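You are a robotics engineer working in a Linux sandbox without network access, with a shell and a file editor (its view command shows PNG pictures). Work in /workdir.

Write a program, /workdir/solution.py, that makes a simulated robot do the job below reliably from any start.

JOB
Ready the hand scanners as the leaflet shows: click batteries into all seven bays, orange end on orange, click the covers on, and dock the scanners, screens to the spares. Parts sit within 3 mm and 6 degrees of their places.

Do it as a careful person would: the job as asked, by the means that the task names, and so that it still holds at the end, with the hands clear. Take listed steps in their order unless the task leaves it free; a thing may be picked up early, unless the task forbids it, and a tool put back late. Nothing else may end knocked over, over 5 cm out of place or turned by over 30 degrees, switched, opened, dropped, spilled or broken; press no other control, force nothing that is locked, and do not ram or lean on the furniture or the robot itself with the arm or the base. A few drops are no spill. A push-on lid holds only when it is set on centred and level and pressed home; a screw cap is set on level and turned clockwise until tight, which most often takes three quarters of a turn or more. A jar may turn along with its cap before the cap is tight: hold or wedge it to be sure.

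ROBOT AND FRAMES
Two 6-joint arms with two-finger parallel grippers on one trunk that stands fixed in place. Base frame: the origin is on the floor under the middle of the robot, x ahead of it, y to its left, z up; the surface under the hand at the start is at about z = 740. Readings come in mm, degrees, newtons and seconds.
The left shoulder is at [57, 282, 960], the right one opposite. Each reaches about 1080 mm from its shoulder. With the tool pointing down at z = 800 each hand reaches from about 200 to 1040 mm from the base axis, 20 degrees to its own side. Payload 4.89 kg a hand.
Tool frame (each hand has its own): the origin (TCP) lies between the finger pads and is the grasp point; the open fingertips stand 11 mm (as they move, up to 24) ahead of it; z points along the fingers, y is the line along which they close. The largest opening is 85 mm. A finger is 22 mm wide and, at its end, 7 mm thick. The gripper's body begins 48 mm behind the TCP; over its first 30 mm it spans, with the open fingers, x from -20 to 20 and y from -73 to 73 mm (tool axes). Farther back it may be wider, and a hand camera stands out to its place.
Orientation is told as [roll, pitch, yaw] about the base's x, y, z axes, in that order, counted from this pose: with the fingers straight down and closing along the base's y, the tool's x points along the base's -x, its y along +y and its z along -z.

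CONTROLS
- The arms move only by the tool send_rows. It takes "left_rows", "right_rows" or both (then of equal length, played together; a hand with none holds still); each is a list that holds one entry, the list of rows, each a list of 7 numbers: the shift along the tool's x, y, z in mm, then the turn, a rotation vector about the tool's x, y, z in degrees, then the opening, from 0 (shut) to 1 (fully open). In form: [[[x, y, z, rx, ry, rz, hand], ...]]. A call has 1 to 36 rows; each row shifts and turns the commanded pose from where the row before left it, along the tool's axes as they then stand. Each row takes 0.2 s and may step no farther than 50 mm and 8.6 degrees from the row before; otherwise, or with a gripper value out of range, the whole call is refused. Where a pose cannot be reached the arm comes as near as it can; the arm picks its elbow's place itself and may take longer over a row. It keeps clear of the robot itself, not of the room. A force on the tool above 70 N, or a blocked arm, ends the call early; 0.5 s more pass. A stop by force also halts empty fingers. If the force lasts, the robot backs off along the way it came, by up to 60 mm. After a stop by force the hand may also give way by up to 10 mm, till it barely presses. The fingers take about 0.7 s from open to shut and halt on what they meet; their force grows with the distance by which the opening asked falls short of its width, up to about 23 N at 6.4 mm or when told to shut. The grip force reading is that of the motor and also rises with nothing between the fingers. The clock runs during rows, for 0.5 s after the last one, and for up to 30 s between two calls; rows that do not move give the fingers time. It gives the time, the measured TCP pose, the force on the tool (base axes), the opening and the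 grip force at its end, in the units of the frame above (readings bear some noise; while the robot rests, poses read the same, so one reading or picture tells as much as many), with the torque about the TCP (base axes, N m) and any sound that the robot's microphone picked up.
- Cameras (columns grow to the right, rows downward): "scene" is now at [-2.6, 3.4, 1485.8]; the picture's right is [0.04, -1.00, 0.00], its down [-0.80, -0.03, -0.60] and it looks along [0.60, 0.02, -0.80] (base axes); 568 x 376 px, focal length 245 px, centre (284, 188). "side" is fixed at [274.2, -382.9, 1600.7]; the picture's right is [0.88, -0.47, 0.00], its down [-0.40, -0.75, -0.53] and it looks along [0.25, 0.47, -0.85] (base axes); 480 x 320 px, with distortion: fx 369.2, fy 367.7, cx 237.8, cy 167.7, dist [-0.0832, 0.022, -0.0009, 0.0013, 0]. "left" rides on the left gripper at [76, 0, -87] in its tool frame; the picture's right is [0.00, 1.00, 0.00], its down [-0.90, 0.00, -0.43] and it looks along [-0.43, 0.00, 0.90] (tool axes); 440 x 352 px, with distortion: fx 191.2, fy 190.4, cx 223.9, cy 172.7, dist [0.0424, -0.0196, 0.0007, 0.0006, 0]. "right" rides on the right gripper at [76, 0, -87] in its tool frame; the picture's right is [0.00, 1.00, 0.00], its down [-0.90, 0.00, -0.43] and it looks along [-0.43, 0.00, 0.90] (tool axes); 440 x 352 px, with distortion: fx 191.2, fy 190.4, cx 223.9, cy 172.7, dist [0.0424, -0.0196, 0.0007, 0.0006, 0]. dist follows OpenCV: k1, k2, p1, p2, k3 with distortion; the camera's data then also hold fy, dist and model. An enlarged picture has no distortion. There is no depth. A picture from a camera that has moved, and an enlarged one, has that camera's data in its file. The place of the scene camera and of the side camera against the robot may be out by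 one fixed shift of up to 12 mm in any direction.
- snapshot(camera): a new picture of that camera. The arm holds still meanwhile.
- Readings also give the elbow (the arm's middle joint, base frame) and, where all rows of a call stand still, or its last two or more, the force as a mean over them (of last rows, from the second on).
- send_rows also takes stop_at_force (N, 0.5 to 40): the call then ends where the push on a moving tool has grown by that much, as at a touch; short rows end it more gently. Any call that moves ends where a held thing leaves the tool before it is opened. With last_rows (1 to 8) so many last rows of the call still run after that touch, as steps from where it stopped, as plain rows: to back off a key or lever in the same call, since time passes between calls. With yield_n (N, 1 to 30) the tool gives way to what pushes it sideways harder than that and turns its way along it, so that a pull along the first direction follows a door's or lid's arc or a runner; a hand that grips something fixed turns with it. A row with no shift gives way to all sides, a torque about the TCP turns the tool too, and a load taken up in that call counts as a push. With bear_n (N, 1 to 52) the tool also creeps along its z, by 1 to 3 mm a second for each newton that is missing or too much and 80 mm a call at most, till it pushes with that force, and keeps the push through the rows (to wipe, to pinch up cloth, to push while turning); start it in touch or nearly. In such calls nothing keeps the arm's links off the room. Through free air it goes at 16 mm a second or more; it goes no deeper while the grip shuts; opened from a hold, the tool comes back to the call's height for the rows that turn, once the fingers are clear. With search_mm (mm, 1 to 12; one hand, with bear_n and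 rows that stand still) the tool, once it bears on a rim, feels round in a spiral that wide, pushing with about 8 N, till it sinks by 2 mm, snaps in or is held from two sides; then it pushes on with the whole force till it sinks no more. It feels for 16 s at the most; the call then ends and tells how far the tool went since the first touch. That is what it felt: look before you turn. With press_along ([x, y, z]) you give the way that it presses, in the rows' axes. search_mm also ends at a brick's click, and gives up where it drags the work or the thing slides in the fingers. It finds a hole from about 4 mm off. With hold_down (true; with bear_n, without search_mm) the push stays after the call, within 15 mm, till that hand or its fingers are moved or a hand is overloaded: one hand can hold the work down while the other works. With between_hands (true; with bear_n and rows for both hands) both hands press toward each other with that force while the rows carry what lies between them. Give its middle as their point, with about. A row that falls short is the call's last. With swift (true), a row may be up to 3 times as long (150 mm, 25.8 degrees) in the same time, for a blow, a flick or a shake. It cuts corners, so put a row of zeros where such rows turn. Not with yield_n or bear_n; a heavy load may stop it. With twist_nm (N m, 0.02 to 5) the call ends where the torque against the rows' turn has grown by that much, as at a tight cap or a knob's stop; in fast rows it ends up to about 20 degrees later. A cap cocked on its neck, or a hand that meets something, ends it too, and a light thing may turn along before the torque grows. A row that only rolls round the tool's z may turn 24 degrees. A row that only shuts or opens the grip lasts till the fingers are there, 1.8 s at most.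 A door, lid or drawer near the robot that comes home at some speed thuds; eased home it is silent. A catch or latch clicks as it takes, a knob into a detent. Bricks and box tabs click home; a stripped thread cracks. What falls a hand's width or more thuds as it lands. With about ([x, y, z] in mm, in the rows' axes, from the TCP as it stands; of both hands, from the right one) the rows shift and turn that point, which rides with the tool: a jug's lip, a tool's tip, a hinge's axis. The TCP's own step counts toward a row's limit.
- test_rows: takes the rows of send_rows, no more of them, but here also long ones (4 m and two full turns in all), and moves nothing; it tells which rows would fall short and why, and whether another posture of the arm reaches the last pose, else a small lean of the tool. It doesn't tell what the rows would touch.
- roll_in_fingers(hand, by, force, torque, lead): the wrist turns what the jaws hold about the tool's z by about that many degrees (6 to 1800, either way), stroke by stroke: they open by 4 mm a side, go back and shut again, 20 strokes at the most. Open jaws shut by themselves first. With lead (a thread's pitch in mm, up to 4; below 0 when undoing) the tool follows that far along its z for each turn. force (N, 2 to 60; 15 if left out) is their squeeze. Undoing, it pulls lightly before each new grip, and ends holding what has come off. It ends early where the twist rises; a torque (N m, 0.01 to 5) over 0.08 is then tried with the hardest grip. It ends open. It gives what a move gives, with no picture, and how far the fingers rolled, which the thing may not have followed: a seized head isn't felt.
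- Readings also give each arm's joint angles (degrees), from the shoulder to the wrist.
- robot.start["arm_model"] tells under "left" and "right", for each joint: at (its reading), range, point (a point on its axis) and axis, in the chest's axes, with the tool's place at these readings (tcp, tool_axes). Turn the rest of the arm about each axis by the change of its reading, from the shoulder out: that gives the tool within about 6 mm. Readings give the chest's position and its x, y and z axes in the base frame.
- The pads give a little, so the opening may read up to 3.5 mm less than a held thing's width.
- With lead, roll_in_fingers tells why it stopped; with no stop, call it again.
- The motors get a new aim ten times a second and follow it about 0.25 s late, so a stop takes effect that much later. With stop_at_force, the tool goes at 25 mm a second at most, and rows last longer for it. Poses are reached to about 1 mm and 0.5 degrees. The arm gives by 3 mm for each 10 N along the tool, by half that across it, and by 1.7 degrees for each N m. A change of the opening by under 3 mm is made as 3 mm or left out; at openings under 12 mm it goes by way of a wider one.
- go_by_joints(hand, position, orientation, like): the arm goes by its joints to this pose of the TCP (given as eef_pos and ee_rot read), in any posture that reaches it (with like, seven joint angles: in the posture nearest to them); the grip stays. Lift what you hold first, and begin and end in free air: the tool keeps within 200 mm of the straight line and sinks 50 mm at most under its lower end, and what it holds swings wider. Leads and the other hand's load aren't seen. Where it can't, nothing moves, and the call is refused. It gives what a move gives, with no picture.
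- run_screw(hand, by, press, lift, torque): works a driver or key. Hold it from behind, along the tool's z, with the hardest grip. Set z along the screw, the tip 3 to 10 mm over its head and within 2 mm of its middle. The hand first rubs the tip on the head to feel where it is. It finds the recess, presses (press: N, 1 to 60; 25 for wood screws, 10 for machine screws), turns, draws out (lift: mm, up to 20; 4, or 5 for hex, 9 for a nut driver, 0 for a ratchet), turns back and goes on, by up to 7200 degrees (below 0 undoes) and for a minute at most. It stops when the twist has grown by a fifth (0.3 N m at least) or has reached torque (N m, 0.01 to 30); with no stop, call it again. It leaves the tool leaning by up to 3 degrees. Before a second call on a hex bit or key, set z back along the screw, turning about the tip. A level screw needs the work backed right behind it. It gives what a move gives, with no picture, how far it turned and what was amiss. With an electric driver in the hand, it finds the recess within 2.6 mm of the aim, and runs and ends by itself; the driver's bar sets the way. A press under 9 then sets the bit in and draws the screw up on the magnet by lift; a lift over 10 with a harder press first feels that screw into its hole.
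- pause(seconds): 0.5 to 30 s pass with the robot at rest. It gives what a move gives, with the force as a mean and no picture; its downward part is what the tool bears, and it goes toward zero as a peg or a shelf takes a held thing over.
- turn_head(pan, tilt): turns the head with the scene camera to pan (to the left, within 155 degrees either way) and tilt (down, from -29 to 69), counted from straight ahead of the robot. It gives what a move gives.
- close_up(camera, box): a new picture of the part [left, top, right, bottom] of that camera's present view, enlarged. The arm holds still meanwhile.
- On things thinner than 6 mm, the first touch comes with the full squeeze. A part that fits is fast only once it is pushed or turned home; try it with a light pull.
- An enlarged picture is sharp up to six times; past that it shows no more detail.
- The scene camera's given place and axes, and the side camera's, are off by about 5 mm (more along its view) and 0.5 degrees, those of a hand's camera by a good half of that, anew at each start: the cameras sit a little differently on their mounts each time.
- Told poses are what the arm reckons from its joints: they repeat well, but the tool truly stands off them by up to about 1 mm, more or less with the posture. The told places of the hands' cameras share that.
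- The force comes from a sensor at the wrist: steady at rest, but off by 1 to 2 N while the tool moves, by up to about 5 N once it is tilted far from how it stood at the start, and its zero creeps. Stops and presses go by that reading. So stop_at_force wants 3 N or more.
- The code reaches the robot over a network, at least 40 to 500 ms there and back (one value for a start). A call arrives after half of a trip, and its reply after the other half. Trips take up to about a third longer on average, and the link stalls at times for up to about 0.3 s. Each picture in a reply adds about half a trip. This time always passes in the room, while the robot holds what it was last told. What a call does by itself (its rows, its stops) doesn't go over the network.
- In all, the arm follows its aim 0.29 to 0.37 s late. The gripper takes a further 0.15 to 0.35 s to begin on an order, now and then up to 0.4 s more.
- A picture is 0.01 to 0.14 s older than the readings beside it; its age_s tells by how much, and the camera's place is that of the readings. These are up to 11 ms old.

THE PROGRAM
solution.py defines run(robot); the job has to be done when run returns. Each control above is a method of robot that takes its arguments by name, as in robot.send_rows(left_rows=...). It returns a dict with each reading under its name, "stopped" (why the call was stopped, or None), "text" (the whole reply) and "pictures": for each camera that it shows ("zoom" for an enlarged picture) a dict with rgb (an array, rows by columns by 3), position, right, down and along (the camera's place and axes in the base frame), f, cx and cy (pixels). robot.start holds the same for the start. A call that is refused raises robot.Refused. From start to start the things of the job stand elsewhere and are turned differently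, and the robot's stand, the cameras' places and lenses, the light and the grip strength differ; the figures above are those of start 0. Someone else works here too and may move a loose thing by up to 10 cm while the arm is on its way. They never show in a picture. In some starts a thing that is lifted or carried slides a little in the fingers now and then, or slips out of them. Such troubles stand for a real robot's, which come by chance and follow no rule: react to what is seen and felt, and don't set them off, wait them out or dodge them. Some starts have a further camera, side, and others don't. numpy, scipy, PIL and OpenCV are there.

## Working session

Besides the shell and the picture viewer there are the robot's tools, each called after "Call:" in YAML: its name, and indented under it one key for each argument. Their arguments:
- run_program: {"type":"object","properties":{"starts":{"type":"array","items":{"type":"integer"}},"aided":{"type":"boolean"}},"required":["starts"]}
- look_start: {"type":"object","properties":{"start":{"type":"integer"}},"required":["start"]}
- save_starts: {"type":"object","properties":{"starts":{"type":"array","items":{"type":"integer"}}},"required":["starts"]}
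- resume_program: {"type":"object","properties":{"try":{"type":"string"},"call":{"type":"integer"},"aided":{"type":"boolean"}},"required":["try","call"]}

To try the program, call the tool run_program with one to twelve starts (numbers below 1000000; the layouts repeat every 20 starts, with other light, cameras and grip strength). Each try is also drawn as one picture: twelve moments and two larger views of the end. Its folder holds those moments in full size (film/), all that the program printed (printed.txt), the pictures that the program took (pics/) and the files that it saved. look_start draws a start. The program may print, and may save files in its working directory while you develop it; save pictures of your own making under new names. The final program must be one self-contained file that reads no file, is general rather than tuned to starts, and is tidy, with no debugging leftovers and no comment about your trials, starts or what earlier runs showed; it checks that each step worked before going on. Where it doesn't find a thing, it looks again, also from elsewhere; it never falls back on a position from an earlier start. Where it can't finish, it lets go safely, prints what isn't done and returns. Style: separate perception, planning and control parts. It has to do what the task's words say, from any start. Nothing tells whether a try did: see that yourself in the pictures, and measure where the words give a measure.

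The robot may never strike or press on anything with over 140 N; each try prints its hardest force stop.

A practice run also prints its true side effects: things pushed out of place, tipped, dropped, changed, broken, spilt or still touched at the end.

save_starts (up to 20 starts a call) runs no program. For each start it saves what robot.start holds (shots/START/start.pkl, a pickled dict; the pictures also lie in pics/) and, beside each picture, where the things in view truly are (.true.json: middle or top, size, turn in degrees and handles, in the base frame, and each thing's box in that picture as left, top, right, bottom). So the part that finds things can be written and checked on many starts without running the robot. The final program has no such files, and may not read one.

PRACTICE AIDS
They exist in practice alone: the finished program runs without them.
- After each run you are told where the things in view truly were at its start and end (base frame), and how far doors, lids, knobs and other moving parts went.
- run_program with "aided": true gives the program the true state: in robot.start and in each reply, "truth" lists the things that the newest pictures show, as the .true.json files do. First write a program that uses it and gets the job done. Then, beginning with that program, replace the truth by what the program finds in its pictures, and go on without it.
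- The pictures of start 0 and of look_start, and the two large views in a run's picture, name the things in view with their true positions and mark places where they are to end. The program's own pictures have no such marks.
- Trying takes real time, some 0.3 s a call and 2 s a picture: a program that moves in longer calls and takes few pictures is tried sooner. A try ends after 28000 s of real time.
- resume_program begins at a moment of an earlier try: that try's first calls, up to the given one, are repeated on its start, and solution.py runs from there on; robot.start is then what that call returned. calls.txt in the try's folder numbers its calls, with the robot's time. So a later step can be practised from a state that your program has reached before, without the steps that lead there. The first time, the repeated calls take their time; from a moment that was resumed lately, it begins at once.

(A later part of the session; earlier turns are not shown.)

```bash
cd /workdir && cat src/a_head.py src/b_percept.py
```

```text
"""Ready the hand scanners: batteries into all seven bays, covers on, scanners docked.

Lengths are in mm, angles in degrees, forces in N. A pose is a 4 x 4 matrix, in the base frame
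unless its name says otherwise. A part's frame has its origin in the middle of its underside,
x across the part, y toward its orange end (the cradle's: toward the docks) and z up.
"""
import math
from collections import namedtuple
from functools import lru_cache
from itertools import product

import cv2
import numpy as np
from scipy.ndimage import binary_fill_holes, distance_transform_edt, maximum_filter1d
from scipy.optimize import least_squares, linear_sum_assignment
from scipy.spatial.transform import Rotation

SIDES = ("left", "right")
TABLE = 740.0


class Trouble(Exception):
    """A step did not go as planned."""
#DBG{
import pickle, time
LOG = open('log.txt', 'w')
CALLS = [0]
def log(*a):
    print(*a, file=LOG, flush=True)
def fmt(p):
    if isinstance(p, tuple): return fmt(p[0]) + ' sup %.2f n %d' % p[1:]
    return '[%.1f %.1f %.1f | %.1f %.1f %.1f]' % (*p[:3, 3], *Rotation.from_matrix(p[:3, :3]).as_euler('xyz', degrees=True))
def keep(name, picture, **more):
    name = '%03d_%s' % (CALLS[0], name)
    pickle.dump(dict(picture, **more), open(name + '.pkl', 'wb'))
#DBG}


# ======================================================================================
# Geometry
# ======================================================================================

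def shift(x=0.0, y=0.0, z=0.0):
    pose = np.eye(4)
    pose[:3, 3] = x, y, z
    return pose


def turn(x=0.0, y=0.0, z=0.0):
    """The pose turned by the rotation vector (x, y, z)."""
    pose = np.eye(4)
    pose[:3, :3] = Rotation.from_rotvec(np.radians([x, y, z])).as_matrix()
    return pose


def nudge(six):
    return shift(*six[:3]) @ turn(*six[3:])


def difference(a, b):
    """Shift and rotation vector that lead from pose a to pose b, in a's axes."""
    step = inverse(a) @ b
    return np.r_[step[:3, 3], np.degrees(Rotation.from_matrix(step[:3, :3]).as_rotvec())]


def inverse(pose):
    back = np.eye(4)
    back[:3, :3] = pose[:3, :3].T
    back[:3, 3] = -pose[:3, :3].T @ pose[:3, 3]
    return back


def carry(pose, points):
    return np.asarray(points, float) @ pose[:3, :3].T + pose[:3, 3]


def lying(x, y, z, yaw):
    return shift(x, y, z) @ turn(z=yaw)


def yaw_of(pose):
    """The turn about the vertical of a level part or of a tool that points down."""
    return math.degrees(math.atan2(-pose[0, 1], pose[1, 1]))


def wrap(angle):
    return (angle + 180.0) % 360.0 - 180.0


def apart(a, b):
    """Horizontal distance between two poses."""
    return float(np.linalg.norm(a[:2, 3] - b[:2, 3]))


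def at_height(pose, z):
    return shift(z=z - pose[2, 3]) @ pose


def lattice(low, high, count=2):
    """Points all through a box: with a count of two, its corners."""
    return np.array(list(product(*np.linspace(low, high, count).T)))


def levelled(pose):
    return lying(*pose[:2, 3], TABLE, yaw_of(pose))


FINGERS_DOWN = np.diag([-1.0, 1.0, -1.0, 1.0])


def fingertip_lead(opening):
    """How far the fingertips stand ahead of the TCP: the fingers swing on 57.5 mm links."""
    return math.sqrt(57.5 ** 2 - (opening / 2 - 5.6) ** 2) - 33.1


# ======================================================================================
# Perception: models of the parts
# ======================================================================================

# Colour measures (weights of red, green and blue) that rise across an edge.
LIGHT = np.array([0.35, 0.5, 0.15])
RED = np.array([1.0, 0.0, 0.0])
GREEN = np.array([0.0, 1.0, 0.0])
WARM = np.array([0.6, 0.0, -0.8])
YELLOW = np.array([0.6, 0.5, -0.6])

SPARE_BAYS = [shift(x, -38.2, 16.0) for x in (-96, -32, 32, 96)]
DOCKS = [shift(x, 46.6, 16.0) for x in (-90, 0, 90)]
DOCK_DEPTH = 28.0
SCANNER_BAY = shift(0, -5.0, 18.5)
COVER_SEAT = shift(0, -5.0, 22.0)
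UPRIGHT = turn(z=180) @ turn(x=90) @ shift(0, 75, -11)


def edge(a, b, colour, count, trim=1.5, face=(0, 0, 1)):
    """Points on the edge a-b as rows (point, tangent, side, colour).

    The colour measure is higher on the left of the edge, seen from outside its face.
    """
    a, b = np.array(a, float), np.array(b, float)
    length = np.linalg.norm(b - a)
    tangent = (b - a) / length
    along = np.linspace(trim, length - trim, count) if count > 1 else [length / 2]
    return [np.r_[a + tangent * s, tangent, np.cross(face, tangent), colour] for s in along]


def outline(x0, x1, y0, y1, z, colour, count, trim=1.5):
    """The near, right, far and left edge of a level rectangle that is richer in the colour."""
    corners = [(x0, y0, z), (x1, y0, z), (x1, y1, z), (x0, y1, z)]
    return [edge(corners[k], corners[(k + 1) % 4], colour, count, trim) for k in range(4)]


def placed(model, pose, eye):
    """The edges of a model that sits at the pose."""
    rows = np.reshape(model(carry(inverse(pose), eye)), (-1, 12))
    turned = (rows[:, 3:9].reshape(-1, 3) @ pose[:3, :3].T).reshape(-1, 6)
    return list(np.hstack([carry(pose, rows[:, :3]), turned, rows[:, 9:]]))


def bay_edges(bay, eye, rim, depth):
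    """The printed floor of an empty bay, as far as its rim lets the eye see it."""
    x, y, floor = bay[:3, 3]

    def border(middle, half, sign, seen_from):
        lip = middle + sign * (half + rim)
        hidden_to = lip + (lip - seen_from) * depth / (eye[2] - floor - depth)
        return (lip, floor + depth) if sign * (lip - hidden_to) > 0.6 else (lip - 0.6 * sign, floor)

    (right, z1), (left, z2) = border(x, 18, 1, eye[0]), border(x, 18, -1, eye[0])
    (far, z3), (near, z4) = border(y, 28, 1, eye[1]), border(y, 28, -1, eye[1])
    rows = edge((right, y - 24, z1), (right, y + 12, z1), LIGHT, 8)
    rows += edge((left, y + 12, z2), (left, y - 24, z2), LIGHT, 8)
    rows += edge((x + 16, far, z3), (x - 16, far, z3), RED, 7)
    rows += edge((x - 16, near, z4), (x + 16, near, z4), LIGHT, 7)
    rows += edge((x - 15, y + 14.5, floor), (x + 15, y + 14.5, floor), WARM, 8)
    for pad in (x - 9, x, x + 9):
        sides = outline(pad - 2.6, pad + 2.6, y + 21.1, y + 27.0, floor + 0.1, GREEN, 1)
        rows += sides[0] + sides[1] + sides[3]
    return rows


def dock_edges(dock):
    x, y, floor = dock[:3, 3]
    top = floor + DOCK_DEPTH
    sides = outline(x - 34.8, x + 34.8, y - 17.8, y + 17.8, top, LIGHT, 6, 4)
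    del sides[2]
    sides += outline(x - 30.6, x + 30.6, y - 13.6, y + 13.6, top, -LIGHT, 6, 4)
    return sum(sides, [])


def cradle_edges(eye, bays=SPARE_BAYS, docks=()):
    rows = [row for bay in bays for row in bay_edges(bay, eye, 0.6, 3.0)]
    return rows + [row for dock in docks for row in dock_edges(dock)]


def screen_edges():
    """A scanner's front: the yellow rim, the screen and the orange key."""
    rim, panel = outline(-28, 28, -75, 54, 0, YELLOW, 12, 3), outline(-23, 23, -66.7, 54, 0, -YELLOW, 12, 3)
    del rim[2], panel[2]
    screen, key = outline(-20.2, 20.2, -2, 59, 0, LIGHT, 6, 3), outline(-13.9, 13.9, -17.3, -7.2, 0, WARM, 6, 3)
    return sum(rim + panel + screen + key, [])


def scanner_edges(eye, bay=False):
    """The yellow bands on a scanner's back and, if asked, its empty bay; or else its front."""
    z = 22.0
    if eye[2] < z:
        return screen_edges() if eye[2] < 0 else []
    rows = edge((26, -39.6, z), (-26, -39.6, z), YELLOW, 10)
    rows += edge((-26, 29.2, z), (26, 29.2, z), YELLOW, 10)
    rows += edge((26, 53.9, z), (-26, 53.9, z), YELLOW, 10)
    if eye[0] < 27:
        rows += edge((28, -71, z), (28, -41, z), YELLOW, 7) + edge((28, 31, z), (28, 52, z), YELLOW, 5)
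    if eye[0] > -27:
        rows += edge((-28, -41, z), (-28, -71, z), YELLOW, 7) + edge((-28, 52, z), (-28, 31, z), YELLOW, 5)
    return rows + (bay_edges(SCANNER_BAY, eye, 1.1, 3.5) if bay else [])


def battery_edges(eye):
    z = 13.0
    if eye[2] < z:
        return []
    rows = sum(outline(-15.1, 15.1, -25.1, 11.1, z + 0.1, RED, 8, 2), [])
    rows += edge((-17, 15, z), (17, 15, z), WARM, 10)
    if eye[1] < 26:
        rows += edge((17, 28, z), (-17, 28, z), WARM, 8)
    if eye[0] < 17:
        rows += edge((18, 16, z), (18, 28, z), WARM, 4)
    if eye[0] > -17:
        rows += edge((-18, 28, z), (-18, 16, z), WARM, 4)
    return rows


def cover_edges(eye):
    """A cover's dark silhouette: the edges between a face that the eye sees and one that it doesn't."""
    half, axes, rows = np.array([22.0, 32.0, 6.0]), np.eye(3), []
    middle = half * axes[2]
    for along, first, second in product(range(3), (1, -1), (1, -1)):
        normals = np.array([first * axes[along - 1], second * axes[along - 2]])
        seen = normals @ (eye - middle) > np.abs(normals) @ half
        if seen[0] != seen[1]:
            outward, reach = normals.sum(0), half[along] - 2
            rows += [np.r_[middle + outward * half + s * axes[along], axes[along], -outward, -LIGHT]
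                     for s in np.linspace(-reach, reach, int(reach / 2))]
    return rows


WHITE, DARK, BLUE, ORANGE, GOLD = range(5)
PAINTS = np.float32([(170, 178, 190), (50, 55, 62), (35, 65, 125), (190, 95, 35), (200, 160, 30)])
TABLE_GREY = (140, 145, 150)
CELL = 2.0


class Kind:
    """A kind of part: a box of one shade with patches (low corner, high corner, shade) of others.

    edges is its fine model. Its stamp is its look from above with a rim of table, one pixel to a
    cell, to be matched at the levels and through the tint with at least that score.
    """

    def __init__(self, name, size, shade, patches=(), edges=None, rim=0, score=1.0, levels=None, tint=np.copy):
        def shades_at(points):
            shades = np.full(points.shape[:-1], shade)
            for low, high, other in patches:
                shades[np.all((points > low) & (points < high), -1)] = other
            return shades

        self.name, self.size, self.edges = name, np.array(size, float), edges
        self.score, self.levels, self.tint = score, levels or size[2:], tint
        half = self.size / 2
        self.middle = half * (0, 0, 1)
        self.box = self.middle - half, self.middle + half
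        x, y = np.meshgrid(*(np.arange(0.5 - h - rim, h + rim) for h in half[:2]))
        image = PAINTS[shades_at(np.dstack([x, y, np.full_like(x, size[2] + 0.5)]))]
        image[(abs(x) > half[0]) | (abs(y) > half[1])] = TABLE_GREY
        self.stamp = cv2.resize(image, None, fx=1 / CELL, fy=1 / CELL, interpolation=cv2.INTER_AREA)
        skin = []
        for normal in np.vstack([np.eye(3), -np.eye(3)]):
            spans = [[n * h] if n else np.linspace(0.7 - h, h - 0.7, int(h / 1.5) + 1) for n, h in zip(normal, half)]
            skin += [(*point, *normal) for point in product(*spans)]
        self.skin, self.normals = np.hsplit(np.array(skin), 2)
        self.shades = shades_at(self.middle + self.skin + self.normals / 2)


def bay_patches(bay):
    x, y, z = bay[:3, 3]
    return [((x - 18, y - 28, z), (x + 18, y + 15, z + 1), WHITE), ((x - 18, y + 15, z), (x + 18, y + 28, z + 1), ORANGE)]


def yellowness(image):
    return np.maximum(image @ np.float32([-0.5, 1.5, -1.0]), 0)


CRADLE = Kind("cradle", (270, 154, 16), DARK, sum(map(bay_patches, SPARE_BAYS), []), cradle_edges, -4, 0.68)
DOCK = Kind("dock", (70, 36, DOCK_DEPTH), DARK)
BAY = Kind("bay", (42, 62, 0), DARK, bay_patches(shift()), score=0.45)
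SCANNER = Kind("scanner", (56, 150, 22), GOLD,
               [((-29, 54, -1), (29, 76, 23), DARK), ((-28, -40, 22), (28, 29, 23), DARK), *bay_patches(COVER_SEAT),
                ((-23, -67, -1), (23, 55, 0), DARK), ((-20, -63, -1), (20, 59, 0), WHITE),
                ((-14, -17, -1), (14, -7, 0), ORANGE)], scanner_edges, 7, 0.65, tint=yellowness)
BATTERY = Kind("battery", (36, 56, 13), BLUE,
               [((-19, 15, 0), (19, 29, 14), ORANGE), ((-15, -25, 13), (15, 11, 14), WHITE)], battery_edges, 1, 0.55)
COVER = Kind("cover", (44, 64, 12), DARK, (), cover_edges, 5, 0.72, levels=(0, 12))


# ======================================================================================
# Perception: pictures
# ======================================================================================

WORK_AREA = lying(650, 0, TABLE, -90)
WORK_RADIUS = 540.0

Marks = namedtuple("Marks", "points pixels normals tried")
Fit = namedtuple("Fit", "pose support count")


def gripper_boxes(opening):
    """Boxes (low corner, high corner) in the tool frame that hold the gripper's parts."""
    half, tip = opening / 2, fingertip_lead(opening)
    boxes = [((-38, -40, -150), (38, 40, -72)), ((-21, -45, -80), (21, 45, -56))]
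    for x, y0, y1, z0, z1 in ((11.5, half - 1, half + 6.5, tip - 7, tip + 1),
                              (12, half - 1, half + 13, tip - 40, tip - 6.5),
                              (21, half - 3, half + 33, tip - 62, tip - 37),
                              (21, 5, 75, -95, tip - 58)):
        boxes += [((-x, y0, z0), (x, y1, z1)), ((-x, -y1, z0), (x, -y0, z1))]
    return boxes


def told_pose(picture):
    u, _, vt = np.linalg.svd(np.column_stack([picture[k] for k in ("right", "down", "along")]))
    pose = shift(*picture["position"])
    pose[:3, :3] = u @ vt
    return pose


class View:
    """One picture with its camera, and the boxes (pose, low, high) that block its sight."""

    def __init__(self, picture, pose, blockers=()):
        self.image = picture["rgb"].astype(np.float32)
        self.pose = pose
        self.lens = np.array([[picture["f"], 0, picture["cx"] - 0.5],
                              [0, picture.get("fy", picture["f"]), picture["cy"] - 0.5], [0, 0, 1]])
        self.blockers = list(blockers)

    def project(self, points, camera=None):
        rays = carry(inverse(self.pose if camera is None else camera), points) @ self.lens.T
        return rays[..., :2] / np.maximum(rays[..., 2:], 1.0)

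    def sample(self, pixels):
        pixels = pixels.astype(np.float32)
        return cv2.remap(self.image, pixels[..., 0], pixels[..., 1], cv2.INTER_CUBIC,
                         borderMode=cv2.BORDER_REPLICATE)

    def hidden(self, points, boxes):
        hidden = np.zeros(len(points), bool)
        for pose, low, high in boxes:
            back = inverse(pose)
            eye = carry(back, self.pose[:3, 3])
            rays = carry(back, points) - eye + 1e-9
            a, b = (np.array(low) - eye) / rays, (np.array(high) - eye) / rays
            enter, leave = np.minimum(a, b).max(-1), np.maximum(a, b).min(-1)
            hidden |= (enter < leave) & (enter < 1) & (leave > 0)
        return hidden

    def sees(self, points):
        pixels = self.project(points)
        framed = np.all((pixels > 3) & (pixels < np.array(self.image.shape[1::-1]) - 4), -1)
        return framed & ~self.hidden(points, self.blockers)

    def pixels(self, points):
        """The rows and columns at which the points appear, kept within the picture."""
        last = np.array(self.image.shape[1::-1]) - 1
        return tuple(np.moveaxis(np.clip(self.project(points) + 0.5, 0, last).astype(int), -1, 0)[::-1])

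    def beneath(self, pixels, z):
        """The points at those heights that appear at the pixels."""
        rays = np.c_[pixels, np.ones(len(pixels))] @ np.linalg.inv(self.lens).T @ self.pose[:3, :3].T
        return self.pose[:3, 3] + rays * ((z - self.pose[2, 3]) / rays[:, 2])[:, None]

    def grown(self, image, by, at):
        """The image with its bright areas grown by so many mm, as measured at that point."""
        radius = round(by * self.lens[0, 0] / max(carry(inverse(self.pose), at)[2], 100))
        return cv2.dilate(np.float32(image), np.ones((2 * radius + 1,) * 2))

    def shades(self):
        """The shade of each pixel, judged against the grey of the table."""
        image = cv2.GaussianBlur(self.image, (0, 0), 0.8) + 6
        faintest = image.min(2)
        grey = np.median(image[faintest >= np.median(faintest)], 0)
        red, green, blue = np.moveaxis(image / np.clip(grey, 0.87 * grey.mean(), 1.15 * grey.mean()), 2, 0)
        warm = red > 2.2 * blue
        return np.select([blue > 1.6 * red, warm & (green < 0.62 * red), warm, green < 0.56], [BLUE, ORANGE, GOLD, DARK], WHITE)

    def evidence(self, things):
        """For each shade and pixel: 1 where the shade shows, less if one of the things explains it, else -1."""
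        expected = np.zeros(self.image.shape[:2], np.uint8)
        for thing in sorted(things, key=lambda thing: carry(thing.pose, thing.kind.middle)[2]):
            kind, layer = thing.kind, np.zeros_like(expected)
            facing = kind.normals @ (carry(inverse(thing.pose), self.pose[:3, 3]) - kind.middle) > 0
            layer[self.pixels(carry(thing.pose, kind.middle + kind.skin[facing]))] = kind.shades[facing] + 1
            layer = self.grown(layer, 2, thing.pose[:3, 3])
            expected[layer > 0] = layer[layer > 0]
        shades = self.shades()
        maps = [np.select([shades <= DARK, shades == BLUE], [0.2, -0.3], -1)]
        for shade in (DARK, BLUE, ORANGE, GOLD):
            explained = self.grown(expected == shade + 1, 3, WORK_AREA[:3, 3])
            maps.append(np.select([shades == shade, shades == DARK], [1 - 0.7 * explained, -0.4], -1))
        unseen = cv2.rectangle(np.zeros_like(expected), (0, 0), expected.shape[::-1], 1, 5)
        for pose, low, high in self.blockers:
            cv2.fillConvexPoly(unseen, cv2.convexHull(np.int32(self.project(carry(pose, lattice(low, high, 6))))), 1)
        return np.float32(np.where(unseen, -0.4, maps))

    def plan(self, frame, radius, levels):
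        """The lightest of the level planes about the frame, as seen from above."""
        cells = int(2 * radius / CELL) + 1
        planes = []
        for z in levels:
            corner = inverse(self.pose) @ frame @ shift(-radius, -radius, z)
            mapping = self.lens @ (corner[:3, [0, 1, 3]] * [CELL, CELL, 1])
            planes.append(cv2.warpPerspective(self.image, mapping, (cells, cells), borderMode=cv2.BORDER_REPLICATE,
                                              flags=cv2.INTER_LINEAR | cv2.WARP_INVERSE_MAP))
        return np.max(planes, axis=0)

    def find(self, kind, frame, radius, any_turn=True):
        """Rough poses of what looks like the kind within the radius of the frame, the best first."""
        border = radius + max(kind.stamp.shape) * CELL / 2
        found = []
        for yaw in range(0, 90, 6) if any_turn else range(-12, 13, 6):
            turned = frame @ turn(z=yaw)
            plan = kind.tint(self.plan(turned, border, kind.levels))
            plan[::2, ::2] += 16  # a grain, so that faint shades score low
            for quarter in range(4 if any_turn else 1):
                stamp = kind.tint(np.rot90(kind.stamp, -quarter)).copy()
                scores = cv2.matchTemplate(plan, stamp, cv2.TM_CCOEFF_NORMED)
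                peaks = (scores > kind.score) & (scores == cv2.dilate(scores, np.ones((15, 15))))
                for cell in np.argwhere(peaks):
                    y, x = (cell + (np.array(stamp.shape[:2]) - 1) / 2) * CELL - border
                    if math.hypot(x, y) < radius:
                        found.append((scores[tuple(cell)], turned @ lying(x, y, 0, 90 * quarter)))
        best = []
        for score, pose in sorted(found, key=lambda pair: -pair[0]):
            if all(apart(pose, other) > 0.7 * kind.size[0] for other in best):
                if kind is not BATTERY or self.blueness(pose) > 1.3:
                    best.append(pose)
                    log('      like', kind.name, round(float(score), 2), fmt(pose))  #DBG
        return best

    def blueness(self, battery):
        """How much bluer than its label a battery's frame looks: about 1 where there is none."""
        x, y = np.meshgrid(np.arange(-19, 19.1), np.arange(-29, 15.1))
        colours = self.sample(self.project(carry(battery, np.dstack([x, y, np.full_like(x, 13)])))) + 10
        frame, label = np.percentile(colours[..., 2] / colours[..., 0], (88, 35))
        return frame / label

    def hollowness(self, cover):
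        """How much darker than its middle the face of a cover is along the rim: the hollow one is, the top is not."""
        def light(x, y):
            x, y = np.meshgrid(x, y)
            return np.median(self.sample(self.project(carry(cover, np.dstack([x, y, np.full_like(x, z)])))) @ LIGHT) + 5

        z = 12.0 * (carry(inverse(cover), self.pose[:3, 3])[2] > 6)
        inset, span = np.arange(3.0, 9.1), np.linspace(-1, 1, 15)
        bands = [min(light([sign * (22 - d)], 20 * span) for d in inset) for sign in (1, -1)]
        bands += [min(light(12 * span, [sign * (32 - d)]) for d in inset) for sign in (1, -1)]
        return 1 - sorted(bands)[1] / light(8 * span, 16 * span)

    def marks(self, model, pose, reach):
        """Seek the model's edges within reach (mm) of where the pose puts them."""
        rows = np.reshape(model(carry(inverse(pose), self.pose[:3, 3])), (-1, 12))
        rows = rows[self.sees(carry(pose, rows[:, :3]))]
        if not len(rows):
            return Marks(np.zeros((0, 3)), np.zeros((0, 2)), np.zeros((0, 2)), 0)
        points = rows[:, :3]
        pixels = self.project(carry(pose, points))
        along = self.project(carry(pose, points + 0.5 * rows[:, 3:6])) - pixels
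        aside = self.project(carry(pose, points + 0.5 * rows[:, 6:9])) - pixels
        normals = along[:, ::-1] * [-1, 1] / np.linalg.norm(along, axis=1, keepdims=True)
        normals *= np.where((normals * aside).sum(1, keepdims=True) < 0, -1, 1)
        span = max(2.0, reach * 2 * np.median(np.linalg.norm(along, axis=1)))
        offsets = np.arange(-span, span + 0.01, 0.25)
        line = pixels[:, None] + normals[:, None] * offsets[:, None]
        colours = sum(self.sample(line + along[:, None] * k) for k in (-2, -1, 0, 1, 2)) / 5
        measure = (colours * rows[:, None, 9:]).sum(2).astype(np.float32)
        slope = 4 * np.gradient(cv2.GaussianBlur(measure, (13, 1), 2.0), axis=1)
        best = slope[:, 1:-1].argmax(1) + 1
        before, peak, after = (slope[np.arange(len(best)), best + k] for k in (-1, 0, 1))
        fine = np.clip(0.5 * (before - after) / np.minimum(before - 2 * peak + after, -1e-6), -1, 1)
        found = (peak > 2.0) & (peak >= before) & (peak >= after)
        pixels = pixels + normals * (offsets[best] + 0.25 * fine)[:, None]
        return Marks(points[found], pixels[found], normals[found], len(rows))

    def misses(self, marks, pose, camera=None):
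        """How many pixels each mark lies off the model's edge."""
        return ((self.project(carry(pose, marks.points), camera) - marks.pixels) * marks.normals).sum(1)

    def fit(self, model, guess, spread, reaches=(4, 2, 1, 0.7)):
        """The pose near the guess that lays the model's edges on those in the picture.

        spread tells how far each of the guess's three shifts and three turns may be out.
        """
        prior = np.diag(1 / np.square(spread))
        six = np.zeros(6)
        for reach in reaches:
            marks = self.marks(model, guess @ nudge(six), reach)
            if len(marks.points) < 8:
                return Fit(guess, 0.0, 0)
            pose = guess @ nudge(six)
            base = self.misses(marks, pose)
            slopes = np.stack([self.misses(marks, guess @ nudge(six + 0.01 * axis)) - base
                               for axis in np.eye(6)], 1) / 0.01
            step = np.zeros(6)
            for scale in (1.0, 0.6, 0.35, 0.2, 0.2):
                misses = base + slopes @ step
                weighted = slopes.T * (4 / (1 + (misses / max(0.3, 1.5 * scale * reach)) ** 2))
                step -= np.linalg.solve(weighted @ slopes + prior, weighted @ misses + prior @ (six + step))
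            six += step
        pose = guess @ nudge(six)
        count = int((np.abs(self.misses(marks, pose)) < 0.8).sum())
        return Fit(pose, count / marks.tried, count)


def calibrate(views, cradle):
    """The mount error of a hand's camera and the cradle's pose, from views of the empty cradle.

    Each view may also be a little out by itself, as the told poses of the arm are.
    """
    def unpack(x):
        slips = x[10:].reshape(-1, 3)
        return [shift(*own) @ view.pose @ nudge(x[:6]) for view, own in zip(views, slips)], cradle @ lying(*x[6:10])

    def misfit(x):
        cameras, pose = unpack(x)
        misses = [view.misses(seen, pose, camera) for view, seen, camera in zip(views, marks, cameras)]
        return np.concatenate([m / (1 + (m / 0.3) ** 2) ** 0.25 for m in misses] + [0.5 * x / spread])

    marks = []
    for view in views:
        rough = view.find(CRADLE, cradle, 25, any_turn=False) or [cradle]
        fit = view.fit(cradle_edges, rough[0], (8, 8, 6, 1, 1, 3), (6, 4, 2, 1, 0.7))
        log('   cal view', fmt(fit))  #DBG
        if fit.support < 0.7:
            raise Trouble("the cradle is not where it was seen")
        marks.append(view.marks(cradle_edges, fit.pose, 0.7))
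    spread = np.r_[3, 3, 5, 0.5, 0.5, 0.5, 30, 30, 0.5, 5, np.full(3 * len(views), 0.35)]
    x = least_squares(misfit, np.zeros(len(spread)), method="lm").x
    log('   calib', np.round(x, 2).tolist())  #DBG
    if np.abs(x[10:]).max() > 1.8:
        raise Trouble("the views of the cradle disagree")
    return nudge(x[:6]), unpack(x)[1]


def likeliest(kind, views, things):
    """The pose, turned any way, in which a part best matches the shades in the views.

    Random poses are bred toward a good match, at first with much tolerance. Returns the best
    one's match, as a share of the most that it could be, and its pose.
    """
    random = np.random.default_rng(SEED[0])
    some = random.permutation(len(kind.skin))[:500]
    skin, normals, shades = kind.skin[some], kind.normals[some], kind.shades[some]
    evidence = [view.evidence(things) for view in views]

    @lru_cache(maxsize=None)
    def tolerant(by):
        return [np.array([cv2.GaussianBlur(view.grown(layer, by, WORK_AREA[:3, 3]), (0, 0), 1.2 + by) for layer in maps])
                for view, maps in zip(views, evidence)]

    def match(turns, middles, tolerance):
        points = skin @ turns.inv().as_matrix() + middles[:, None]
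        total, most = -8 * np.maximum(TABLE - 1 - tolerance - points[..., 2].min(1), 0), 0
        for view, maps in zip(views, tolerant(tolerance)):
            sight = turns.inv().apply(view.pose[:3, 3] - middles)
            facing = np.maximum(sight @ normals.T, 0) / np.linalg.norm(sight, axis=1, keepdims=True)
            total = total + (facing * maps[(shades, *view.pixels(points))]).sum(1)
            most = most + facing @ np.where(shades == WHITE, 0.2, 1)
        return total, total / most

    def likely_middles(count):
        pixels = random.random((60000, 2)) * views[1].image.shape[1::-1]
        points = views[1].beneath(pixels, TABLE + random.uniform(5, 25 + kind.size[1] / 2, len(pixels)))
        votes = sum(maps[np.setdiff1d(shades, WHITE)].max(0)[view.pixels(points)] for view, maps in zip(views, tolerant(6)))
        odds = np.exp(3 * np.float64(votes))
        return points[random.choice(len(points), count, p=odds / odds.sum())]

    def breed(count=640):
        turns, middles = Rotation.from_quat(random.normal(size=(4 * count, 4))), likely_middles(4 * count)
        for step, tolerance in zip(np.geomspace(kind.size[1] / 5, 0.5, 28), np.repeat([6, 3, 1, 0], 7)):
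            parents = np.repeat(np.argsort(-match(turns, middles, tolerance)[0])[:count // 8], 8)
            steps = random.normal(0, step, (count, 6)) * random.random((count, 1))
            flips = np.pi * np.eye(20, 3)[random.integers(20, size=count)]
            turns = turns[parents] * Rotation.from_rotvec(flips) * Rotation.from_rotvec(steps[:, 3:] * 3 / kind.size[[1, 0, 1]])
            middles = middles[parents] + steps[:, :3]
        totals, shares = match(turns, middles, 0)
        best = totals.argmax()
        pose = shift(*middles[best]) @ turn(*turns[best].as_rotvec(degrees=True)) @ shift(*-kind.middle)
        log('      bred', fmt(pose), round(totals[best]), round(shares[best], 2))  #DBG
        BRED.append((totals[best], shares[best], pose))  #DBG
        return totals[best], shares[best], pose

    return max((breed() for _ in range(3)), key=lambda result: result[0])[1:]
SEED = [0]; BRED = []  #DBG
```

```bash
cd /workdir && cat src/c_scene.py
```

```text
# ======================================================================================
# Perception: what lies where
# ======================================================================================

# How far a guess may be out, as three shifts and three turns.
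LEVEL = (5, 5, 0.4, 0.05, 0.05, 6)
IN_HAND = (3, 1, 4, 1, 4, 1)
FOREIGN_HEIGHT = 65.0
TELLING_SHADES = {CRADLE: [DARK], SCANNER: [GOLD], BATTERY: [BLUE, ORANGE], COVER: [DARK]}
LEAST_MATCH = {CRADLE: 0.4, SCANNER: 0.35, BATTERY: 0.47, COVER: 0.52}
TURNED_OVER = shift(z=COVER.size[2]) @ turn(x=180)


class Part:
    """A part; one that has strayed may lie anywhere near its pose."""

    def __init__(self, kind, pose, strayed=False):
        self.kind, self.pose, self.strayed = kind, pose, strayed
        self.searched = False
        self.failed_grips = []

    @property
    def middle(self):
        return carry(self.pose, self.kind.middle)

    @property
    def lies_flat(self):
        return self.pose[2, 2] > 0.995 and abs(self.pose[2, 3] - TABLE) < 4


class Seat:
    """A place on a host part, and whether a part of the kind has gone home in it."""

    def __init__(self, kind, host, offset):
        self.kind, self.host, self.offset = kind, host, offset
        self.filled = False

    @property
    def pose(self):
        return self.host.pose @ self.offset


class Scene:
    """Where the parts were last seen, and how far the job has come."""

    def __init__(self):
        self.cradle = Part(CRADLE, WORK_AREA, strayed=True)
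        self.loose = []
        self.seats = [Seat(BATTERY, self.cradle, bay) for bay in SPARE_BAYS]
        self.seats += [Seat(SCANNER, self.cradle, dock @ UPRIGHT) for dock in DOCKS]
        self.first_view = self.last_view = None
        self.surroundings = self.foreign_gaps = None
        self.spots = []

    def lying(self, kind):
        return [part for part in self.loose if part.kind is kind]

    def vacant(self, kind):
        return [seat for seat in self.seats if seat.kind is kind and not seat.filled]

    def strays(self):
        return [part for part in [self.cradle] + self.loose if part.strayed]

    def things(self, leave_out=lambda part: part.strayed):
        """The parts with what is on them; as a rule, those whose place is known."""
        parts = [part for part in [self.cradle] + self.loose if not leave_out(part)]
        docks = [Part(DOCK, self.cradle.pose @ dock) for dock in DOCKS if self.cradle in parts]
        return parts + docks + [seat for seat in self.seats if seat.filled and seat.host in parts]

    def obstacles(self, points, but=None):
        """How far the points lie beside each thing on the table, and the heights of the things' tops."""
        gaps, tops = [np.full(len(points), -math.inf)], [TABLE]
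        if self.first_view:
            gaps.append(self.foreign_gaps[self.first_view.pixels(points * (1, 1, 0) + (0, 0, TABLE))])
            tops.append(TABLE + FOREIGN_HEIGHT)
        for thing in self.things(lambda part: part is but):
            back = inverse(at_height(levelled(thing.pose), 0))
            corners, local = carry(back @ thing.pose, lattice(*thing.kind.box)), carry(back, points)
            gaps.append(np.maximum(local - corners.max(0), corners.min(0) - local)[:, :2].max(1))
            tops.append(corners[:, 2].max())
        return np.array(gaps), np.array(tops)[:, None]

    # ---- views of the whole table

    def begin(self, view):
        """Take stock of the parts, and of all else that stands on the table."""
        cradles = sightings(view, CRADLE)
        if not cradles:
            raise Trouble("the cradle is not to be seen")
        self.cradle.pose, self.cradle.strayed = cradles[0], False
        for kind in (SCANNER, BATTERY, COVER):
            poses = sightings(view, kind)
            for k in range(len(self.vacant(kind))):
                self.loose.append(Part(kind, poses[k]) if k < len(poses) else Part(kind, cradles[0], strayed=True))
            if kind is SCANNER:
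                self.seats += [seat for part in self.loose
                               for seat in (Seat(BATTERY, part, SCANNER_BAY), Seat(COVER, part, COVER_SEAT))]
        self.first_view = self.last_view = view
        self.surroundings = view.evidence(self.things()) > 0.9
        foreign = self.surroundings.any(0) & binary_fill_holes(view.shades() == WHITE)
        foreign = cv2.morphologyEx(np.uint8(foreign), cv2.MORPH_OPEN, np.ones((9, 9)))
        scale = np.linalg.norm(self.cradle.middle - view.pose[:3, 3]) / view.lens[0, 0]
        self.foreign_gaps = (distance_transform_edt(foreign == 0) - distance_transform_edt(foreign)) * scale

    def review(self, view):
        """Note which loose parts no longer lie as they did."""
        self.last_view = view
        for kind in (SCANNER, BATTERY, COVER):
            poses = sightings(view, kind) if self.lying(kind) else []
            for part in self.lying(kind):
                near = [pose for pose in poses if apart(pose, part.pose) < 22]
                part.strayed = part.strayed or not near or not part.lies_flat
                if not part.strayed:
                    part.pose, part.searched = near[0], False

    def correct(self, cradle):
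        """Take the cradle's exact pose, and put the overviews right by it. Returns their camera's error."""
        view, error = self.last_view, np.eye(4)
        for rough in view.find(CRADLE, cradle, 35, any_turn=False)[:1]:
            fit = view.fit(lambda eye: cradle_edges(eye, docks=DOCKS), rough, (10, 10, 15, 0.01, 0.01, 3), (4, 3, 2, 1.5, 1))
            error = cradle @ inverse(fit.pose) if fit.support > 0.6 else error
            log('   overview error', fmt(fit), fmt(cradle))  #DBG
        pixels = view.project([part.middle for part in self.loose])
        for overview in {self.first_view, view}:
            overview.pose = error @ overview.pose
        for part, place in zip(self.loose, view.beneath(pixels, np.array([part.middle[2] for part in self.loose]))):
            part.pose = shift(*place - part.middle) @ part.pose
        self.cradle.pose = cradle
        self.spots = [part.pose[:2, 3] for part in self.loose if not part.strayed]
        return error

    def hints(self, part):
        """Where to look for a stray: at new blots of its colours, at its last place, at older blots of its size."""
        def blots(mask, largest):
            mask = cv2.morphologyEx(np.uint8(mask), cv2.MORPH_OPEN, np.ones((2, 2)))
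            _, _, stats, pixels = cv2.connectedComponentsWithStats(np.uint8(view.grown(mask, 4, WORK_AREA[:3, 3])))
            places = [place for place, area in zip(view.beneath(pixels, TABLE + 12), stats[:, cv2.CC_STAT_AREA])
                      if 500 < area < largest * part.kind.size[:2].prod()
                      and np.linalg.norm(place - WORK_AREA[:3, 3]) < WORK_RADIUS]
            return sorted(places, key=lambda place: np.linalg.norm(place - part.middle))

        view, colours = self.last_view, TELLING_SHADES[part.kind]
        shown = (view.evidence(self.things())[colours] > 0.9).any(0)
        old = view.grown(self.surroundings[colours].any(0), 2, WORK_AREA[:3, 3]) > 0
        last = np.r_[part.middle[:2], TABLE + 20]
        hints = []
        for place in blots(shown & ~old, 6)[:3] + [last] + blots(shown, 2)[:4]:
            if all(np.linalg.norm(place - other) > 40 for other in hints):
                hints.append(place)
        return hints

    # ---- close views

    def recognise(self, part, views):
        """Take a stray's pose from close views, if they show it. Returns where it seems to be, if anywhere."""
        share, pose = likeliest(part.kind, views, self.things())
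        if part.kind is COVER and wrong_side(views, pose):
            pose = pose @ TURNED_OVER
        found = Part(part.kind, pose)
        known = any(thing.kind is part.kind and np.linalg.norm(carry(thing.pose, part.kind.middle) - found.middle) < 12
                    for thing in self.things())
        log('   recognised', part.kind.name, fmt(pose), np.round(found.middle, 1), round(share, 2), known)  #DBG
        if share > LEAST_MATCH[part.kind] and not known:
            part.pose = levelled(pose) if found.lies_flat else pose
            part.strayed, part.searched = False, True
        return found.middle if share > 0.1 and not known else None

    def host_edges(self, seat):
        """The model of the seat's host as it now is."""
        seats = [other for other in self.seats if other.host is seat.host]
        empty = [other.offset for other in seats if other.kind is BATTERY and not other.filled]
        filled = [other.offset for other in seats if other.kind is BATTERY and other.filled]
        docks = [other.offset @ inverse(UPRIGHT) for other in self.vacant(SCANNER) if seat.kind is SCANNER]

        def model(eye):
            rows = cradle_edges(eye, empty, docks) if seat.host is self.cradle else scanner_edges(eye, bool(empty))
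            return rows + [row for bay in filled for row in placed(battery_edges, bay, eye)]
        return model

    def sight_host(self, view, seat):
        """Take the pose of the seat's host from a close view, in which the nearest bay serves as the landmark."""
        host = seat.host
        host.pose = levelled(host.pose)
        bay = min((other for other in self.seats if other.host is host and other.kind is BATTERY),
                  key=lambda other: apart(other.pose, seat.pose))
        found = [] if seat.kind is SCANNER else view.find(BATTERY if bay.filled else BAY, bay.pose, 25, any_turn=False)
        around = self.host_edges(seat)
        fit = max((view.fit(lambda eye: placed(around, inverse(bay.offset), eye), guess, LEVEL, (4, 3, 2, 1, 0.7))
                   for guess in [bay.pose] + found), key=lambda fit: fit.count)
        log('   host', len(found), fmt(fit), 'was', fmt(bay.pose))  #DBG
        if fit.support < 0.6 or fit.count < 25:
            host.strayed = True
            raise Trouble(f"the {host.kind.name} is not where it was seen")
        host.pose = fit.pose @ inverse(bay.offset)


def wrong_side(views, cover):
    """Whether the views show a cover's hollow side where the pose has its top, or the other way round."""
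    sights = [carry(inverse(cover), view.pose[:3, 3]) - COVER.middle for view in views]
    return sum((view.hollowness(cover) - 0.22) * (sight[2] / np.linalg.norm(sight)) ** 3
               for view, sight in zip(views, sights)) > 0


def sightings(view, kind):
    """The poses of all that looks like a part of the kind lying flat on the table, the best first."""
    fits = [(rough, view.fit(kind.edges, rough, (2, 2, 0.1, 0.01, 0.01, 3), (4, 2, 1.5)))
            for rough in view.find(kind, WORK_AREA, WORK_RADIUS)]
    return [fit.pose if fit.support > 0.6 else rough for rough, fit in fits]


def sight(view, part):
    """The exact pose of a part that lies flat, from a close view of the place where it was last seen."""
    kind, guess = part.kind, levelled(part.pose)
    for rough in sorted(view.find(kind, guess, 25, any_turn=False), key=lambda pose: apart(pose, guess)):
        fit = max((view.fit(kind.edges, rough @ shift(x, y), LEVEL, (3, 2, 1, 0.7)) for x, y in product((0, -4, 4), repeat=2)),
                  key=lambda fit: fit.support)
        log('   sight', kind.name, fmt(fit), 'was', fmt(part.pose))  #DBG
        if fit.support > 0.7:
            return fit.pose
    raise Trouble(f"the {kind.name} is not where it was seen")


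def sight_held(view, kind, tool, held):
    """The pose in the tool's frame of a part that may have moved in the fingers, or None.

    Of the poses that fit about equally well, the one that has moved least is taken.
    """
    def merit(fit):
        return fit.support - np.abs(difference(tool, fit.pose)) @ (0.012, 0.05, 0.012, 0.03, 0.02, 0.03)

    def model(eye):
        return placed(kind.edges, held, eye)

    fits = [view.fit(model, tool @ shift(x, 0, z), IN_HAND, (2, 1, 0.7)) for x, z in product((0, -3, 3), (0, 4))]
    best = max(fits + [view.fit(model, tool, IN_HAND, (6, 4, 2, 1, 0.7))], key=merit)
    log('   held', fmt(Fit(inverse(tool) @ best.pose @ held, *best[1:])), 'moved', np.round(difference(tool, best.pose), 1).tolist())  #DBG
    return inverse(tool) @ best.pose @ held if best.support > 0.45 else None


def stands_docked(view, seat):
    """Whether a close view shows a scanner standing straight and deep in its dock."""
    view.blockers.append((seat.pose @ inverse(UPRIGHT), *DOCK.box))
    fit = view.fit(scanner_edges, seat.pose, (3, 3, 3, 3, 3, 3))
    off = difference(seat.pose, fit.pose)
    log('   docked', fmt(fit), np.round(off, 1).tolist())  #DBG
    return fit.support > 0.5 and np.abs(off[:3]).max() < 3.5 and np.abs(off[3:]).max() < 5
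```

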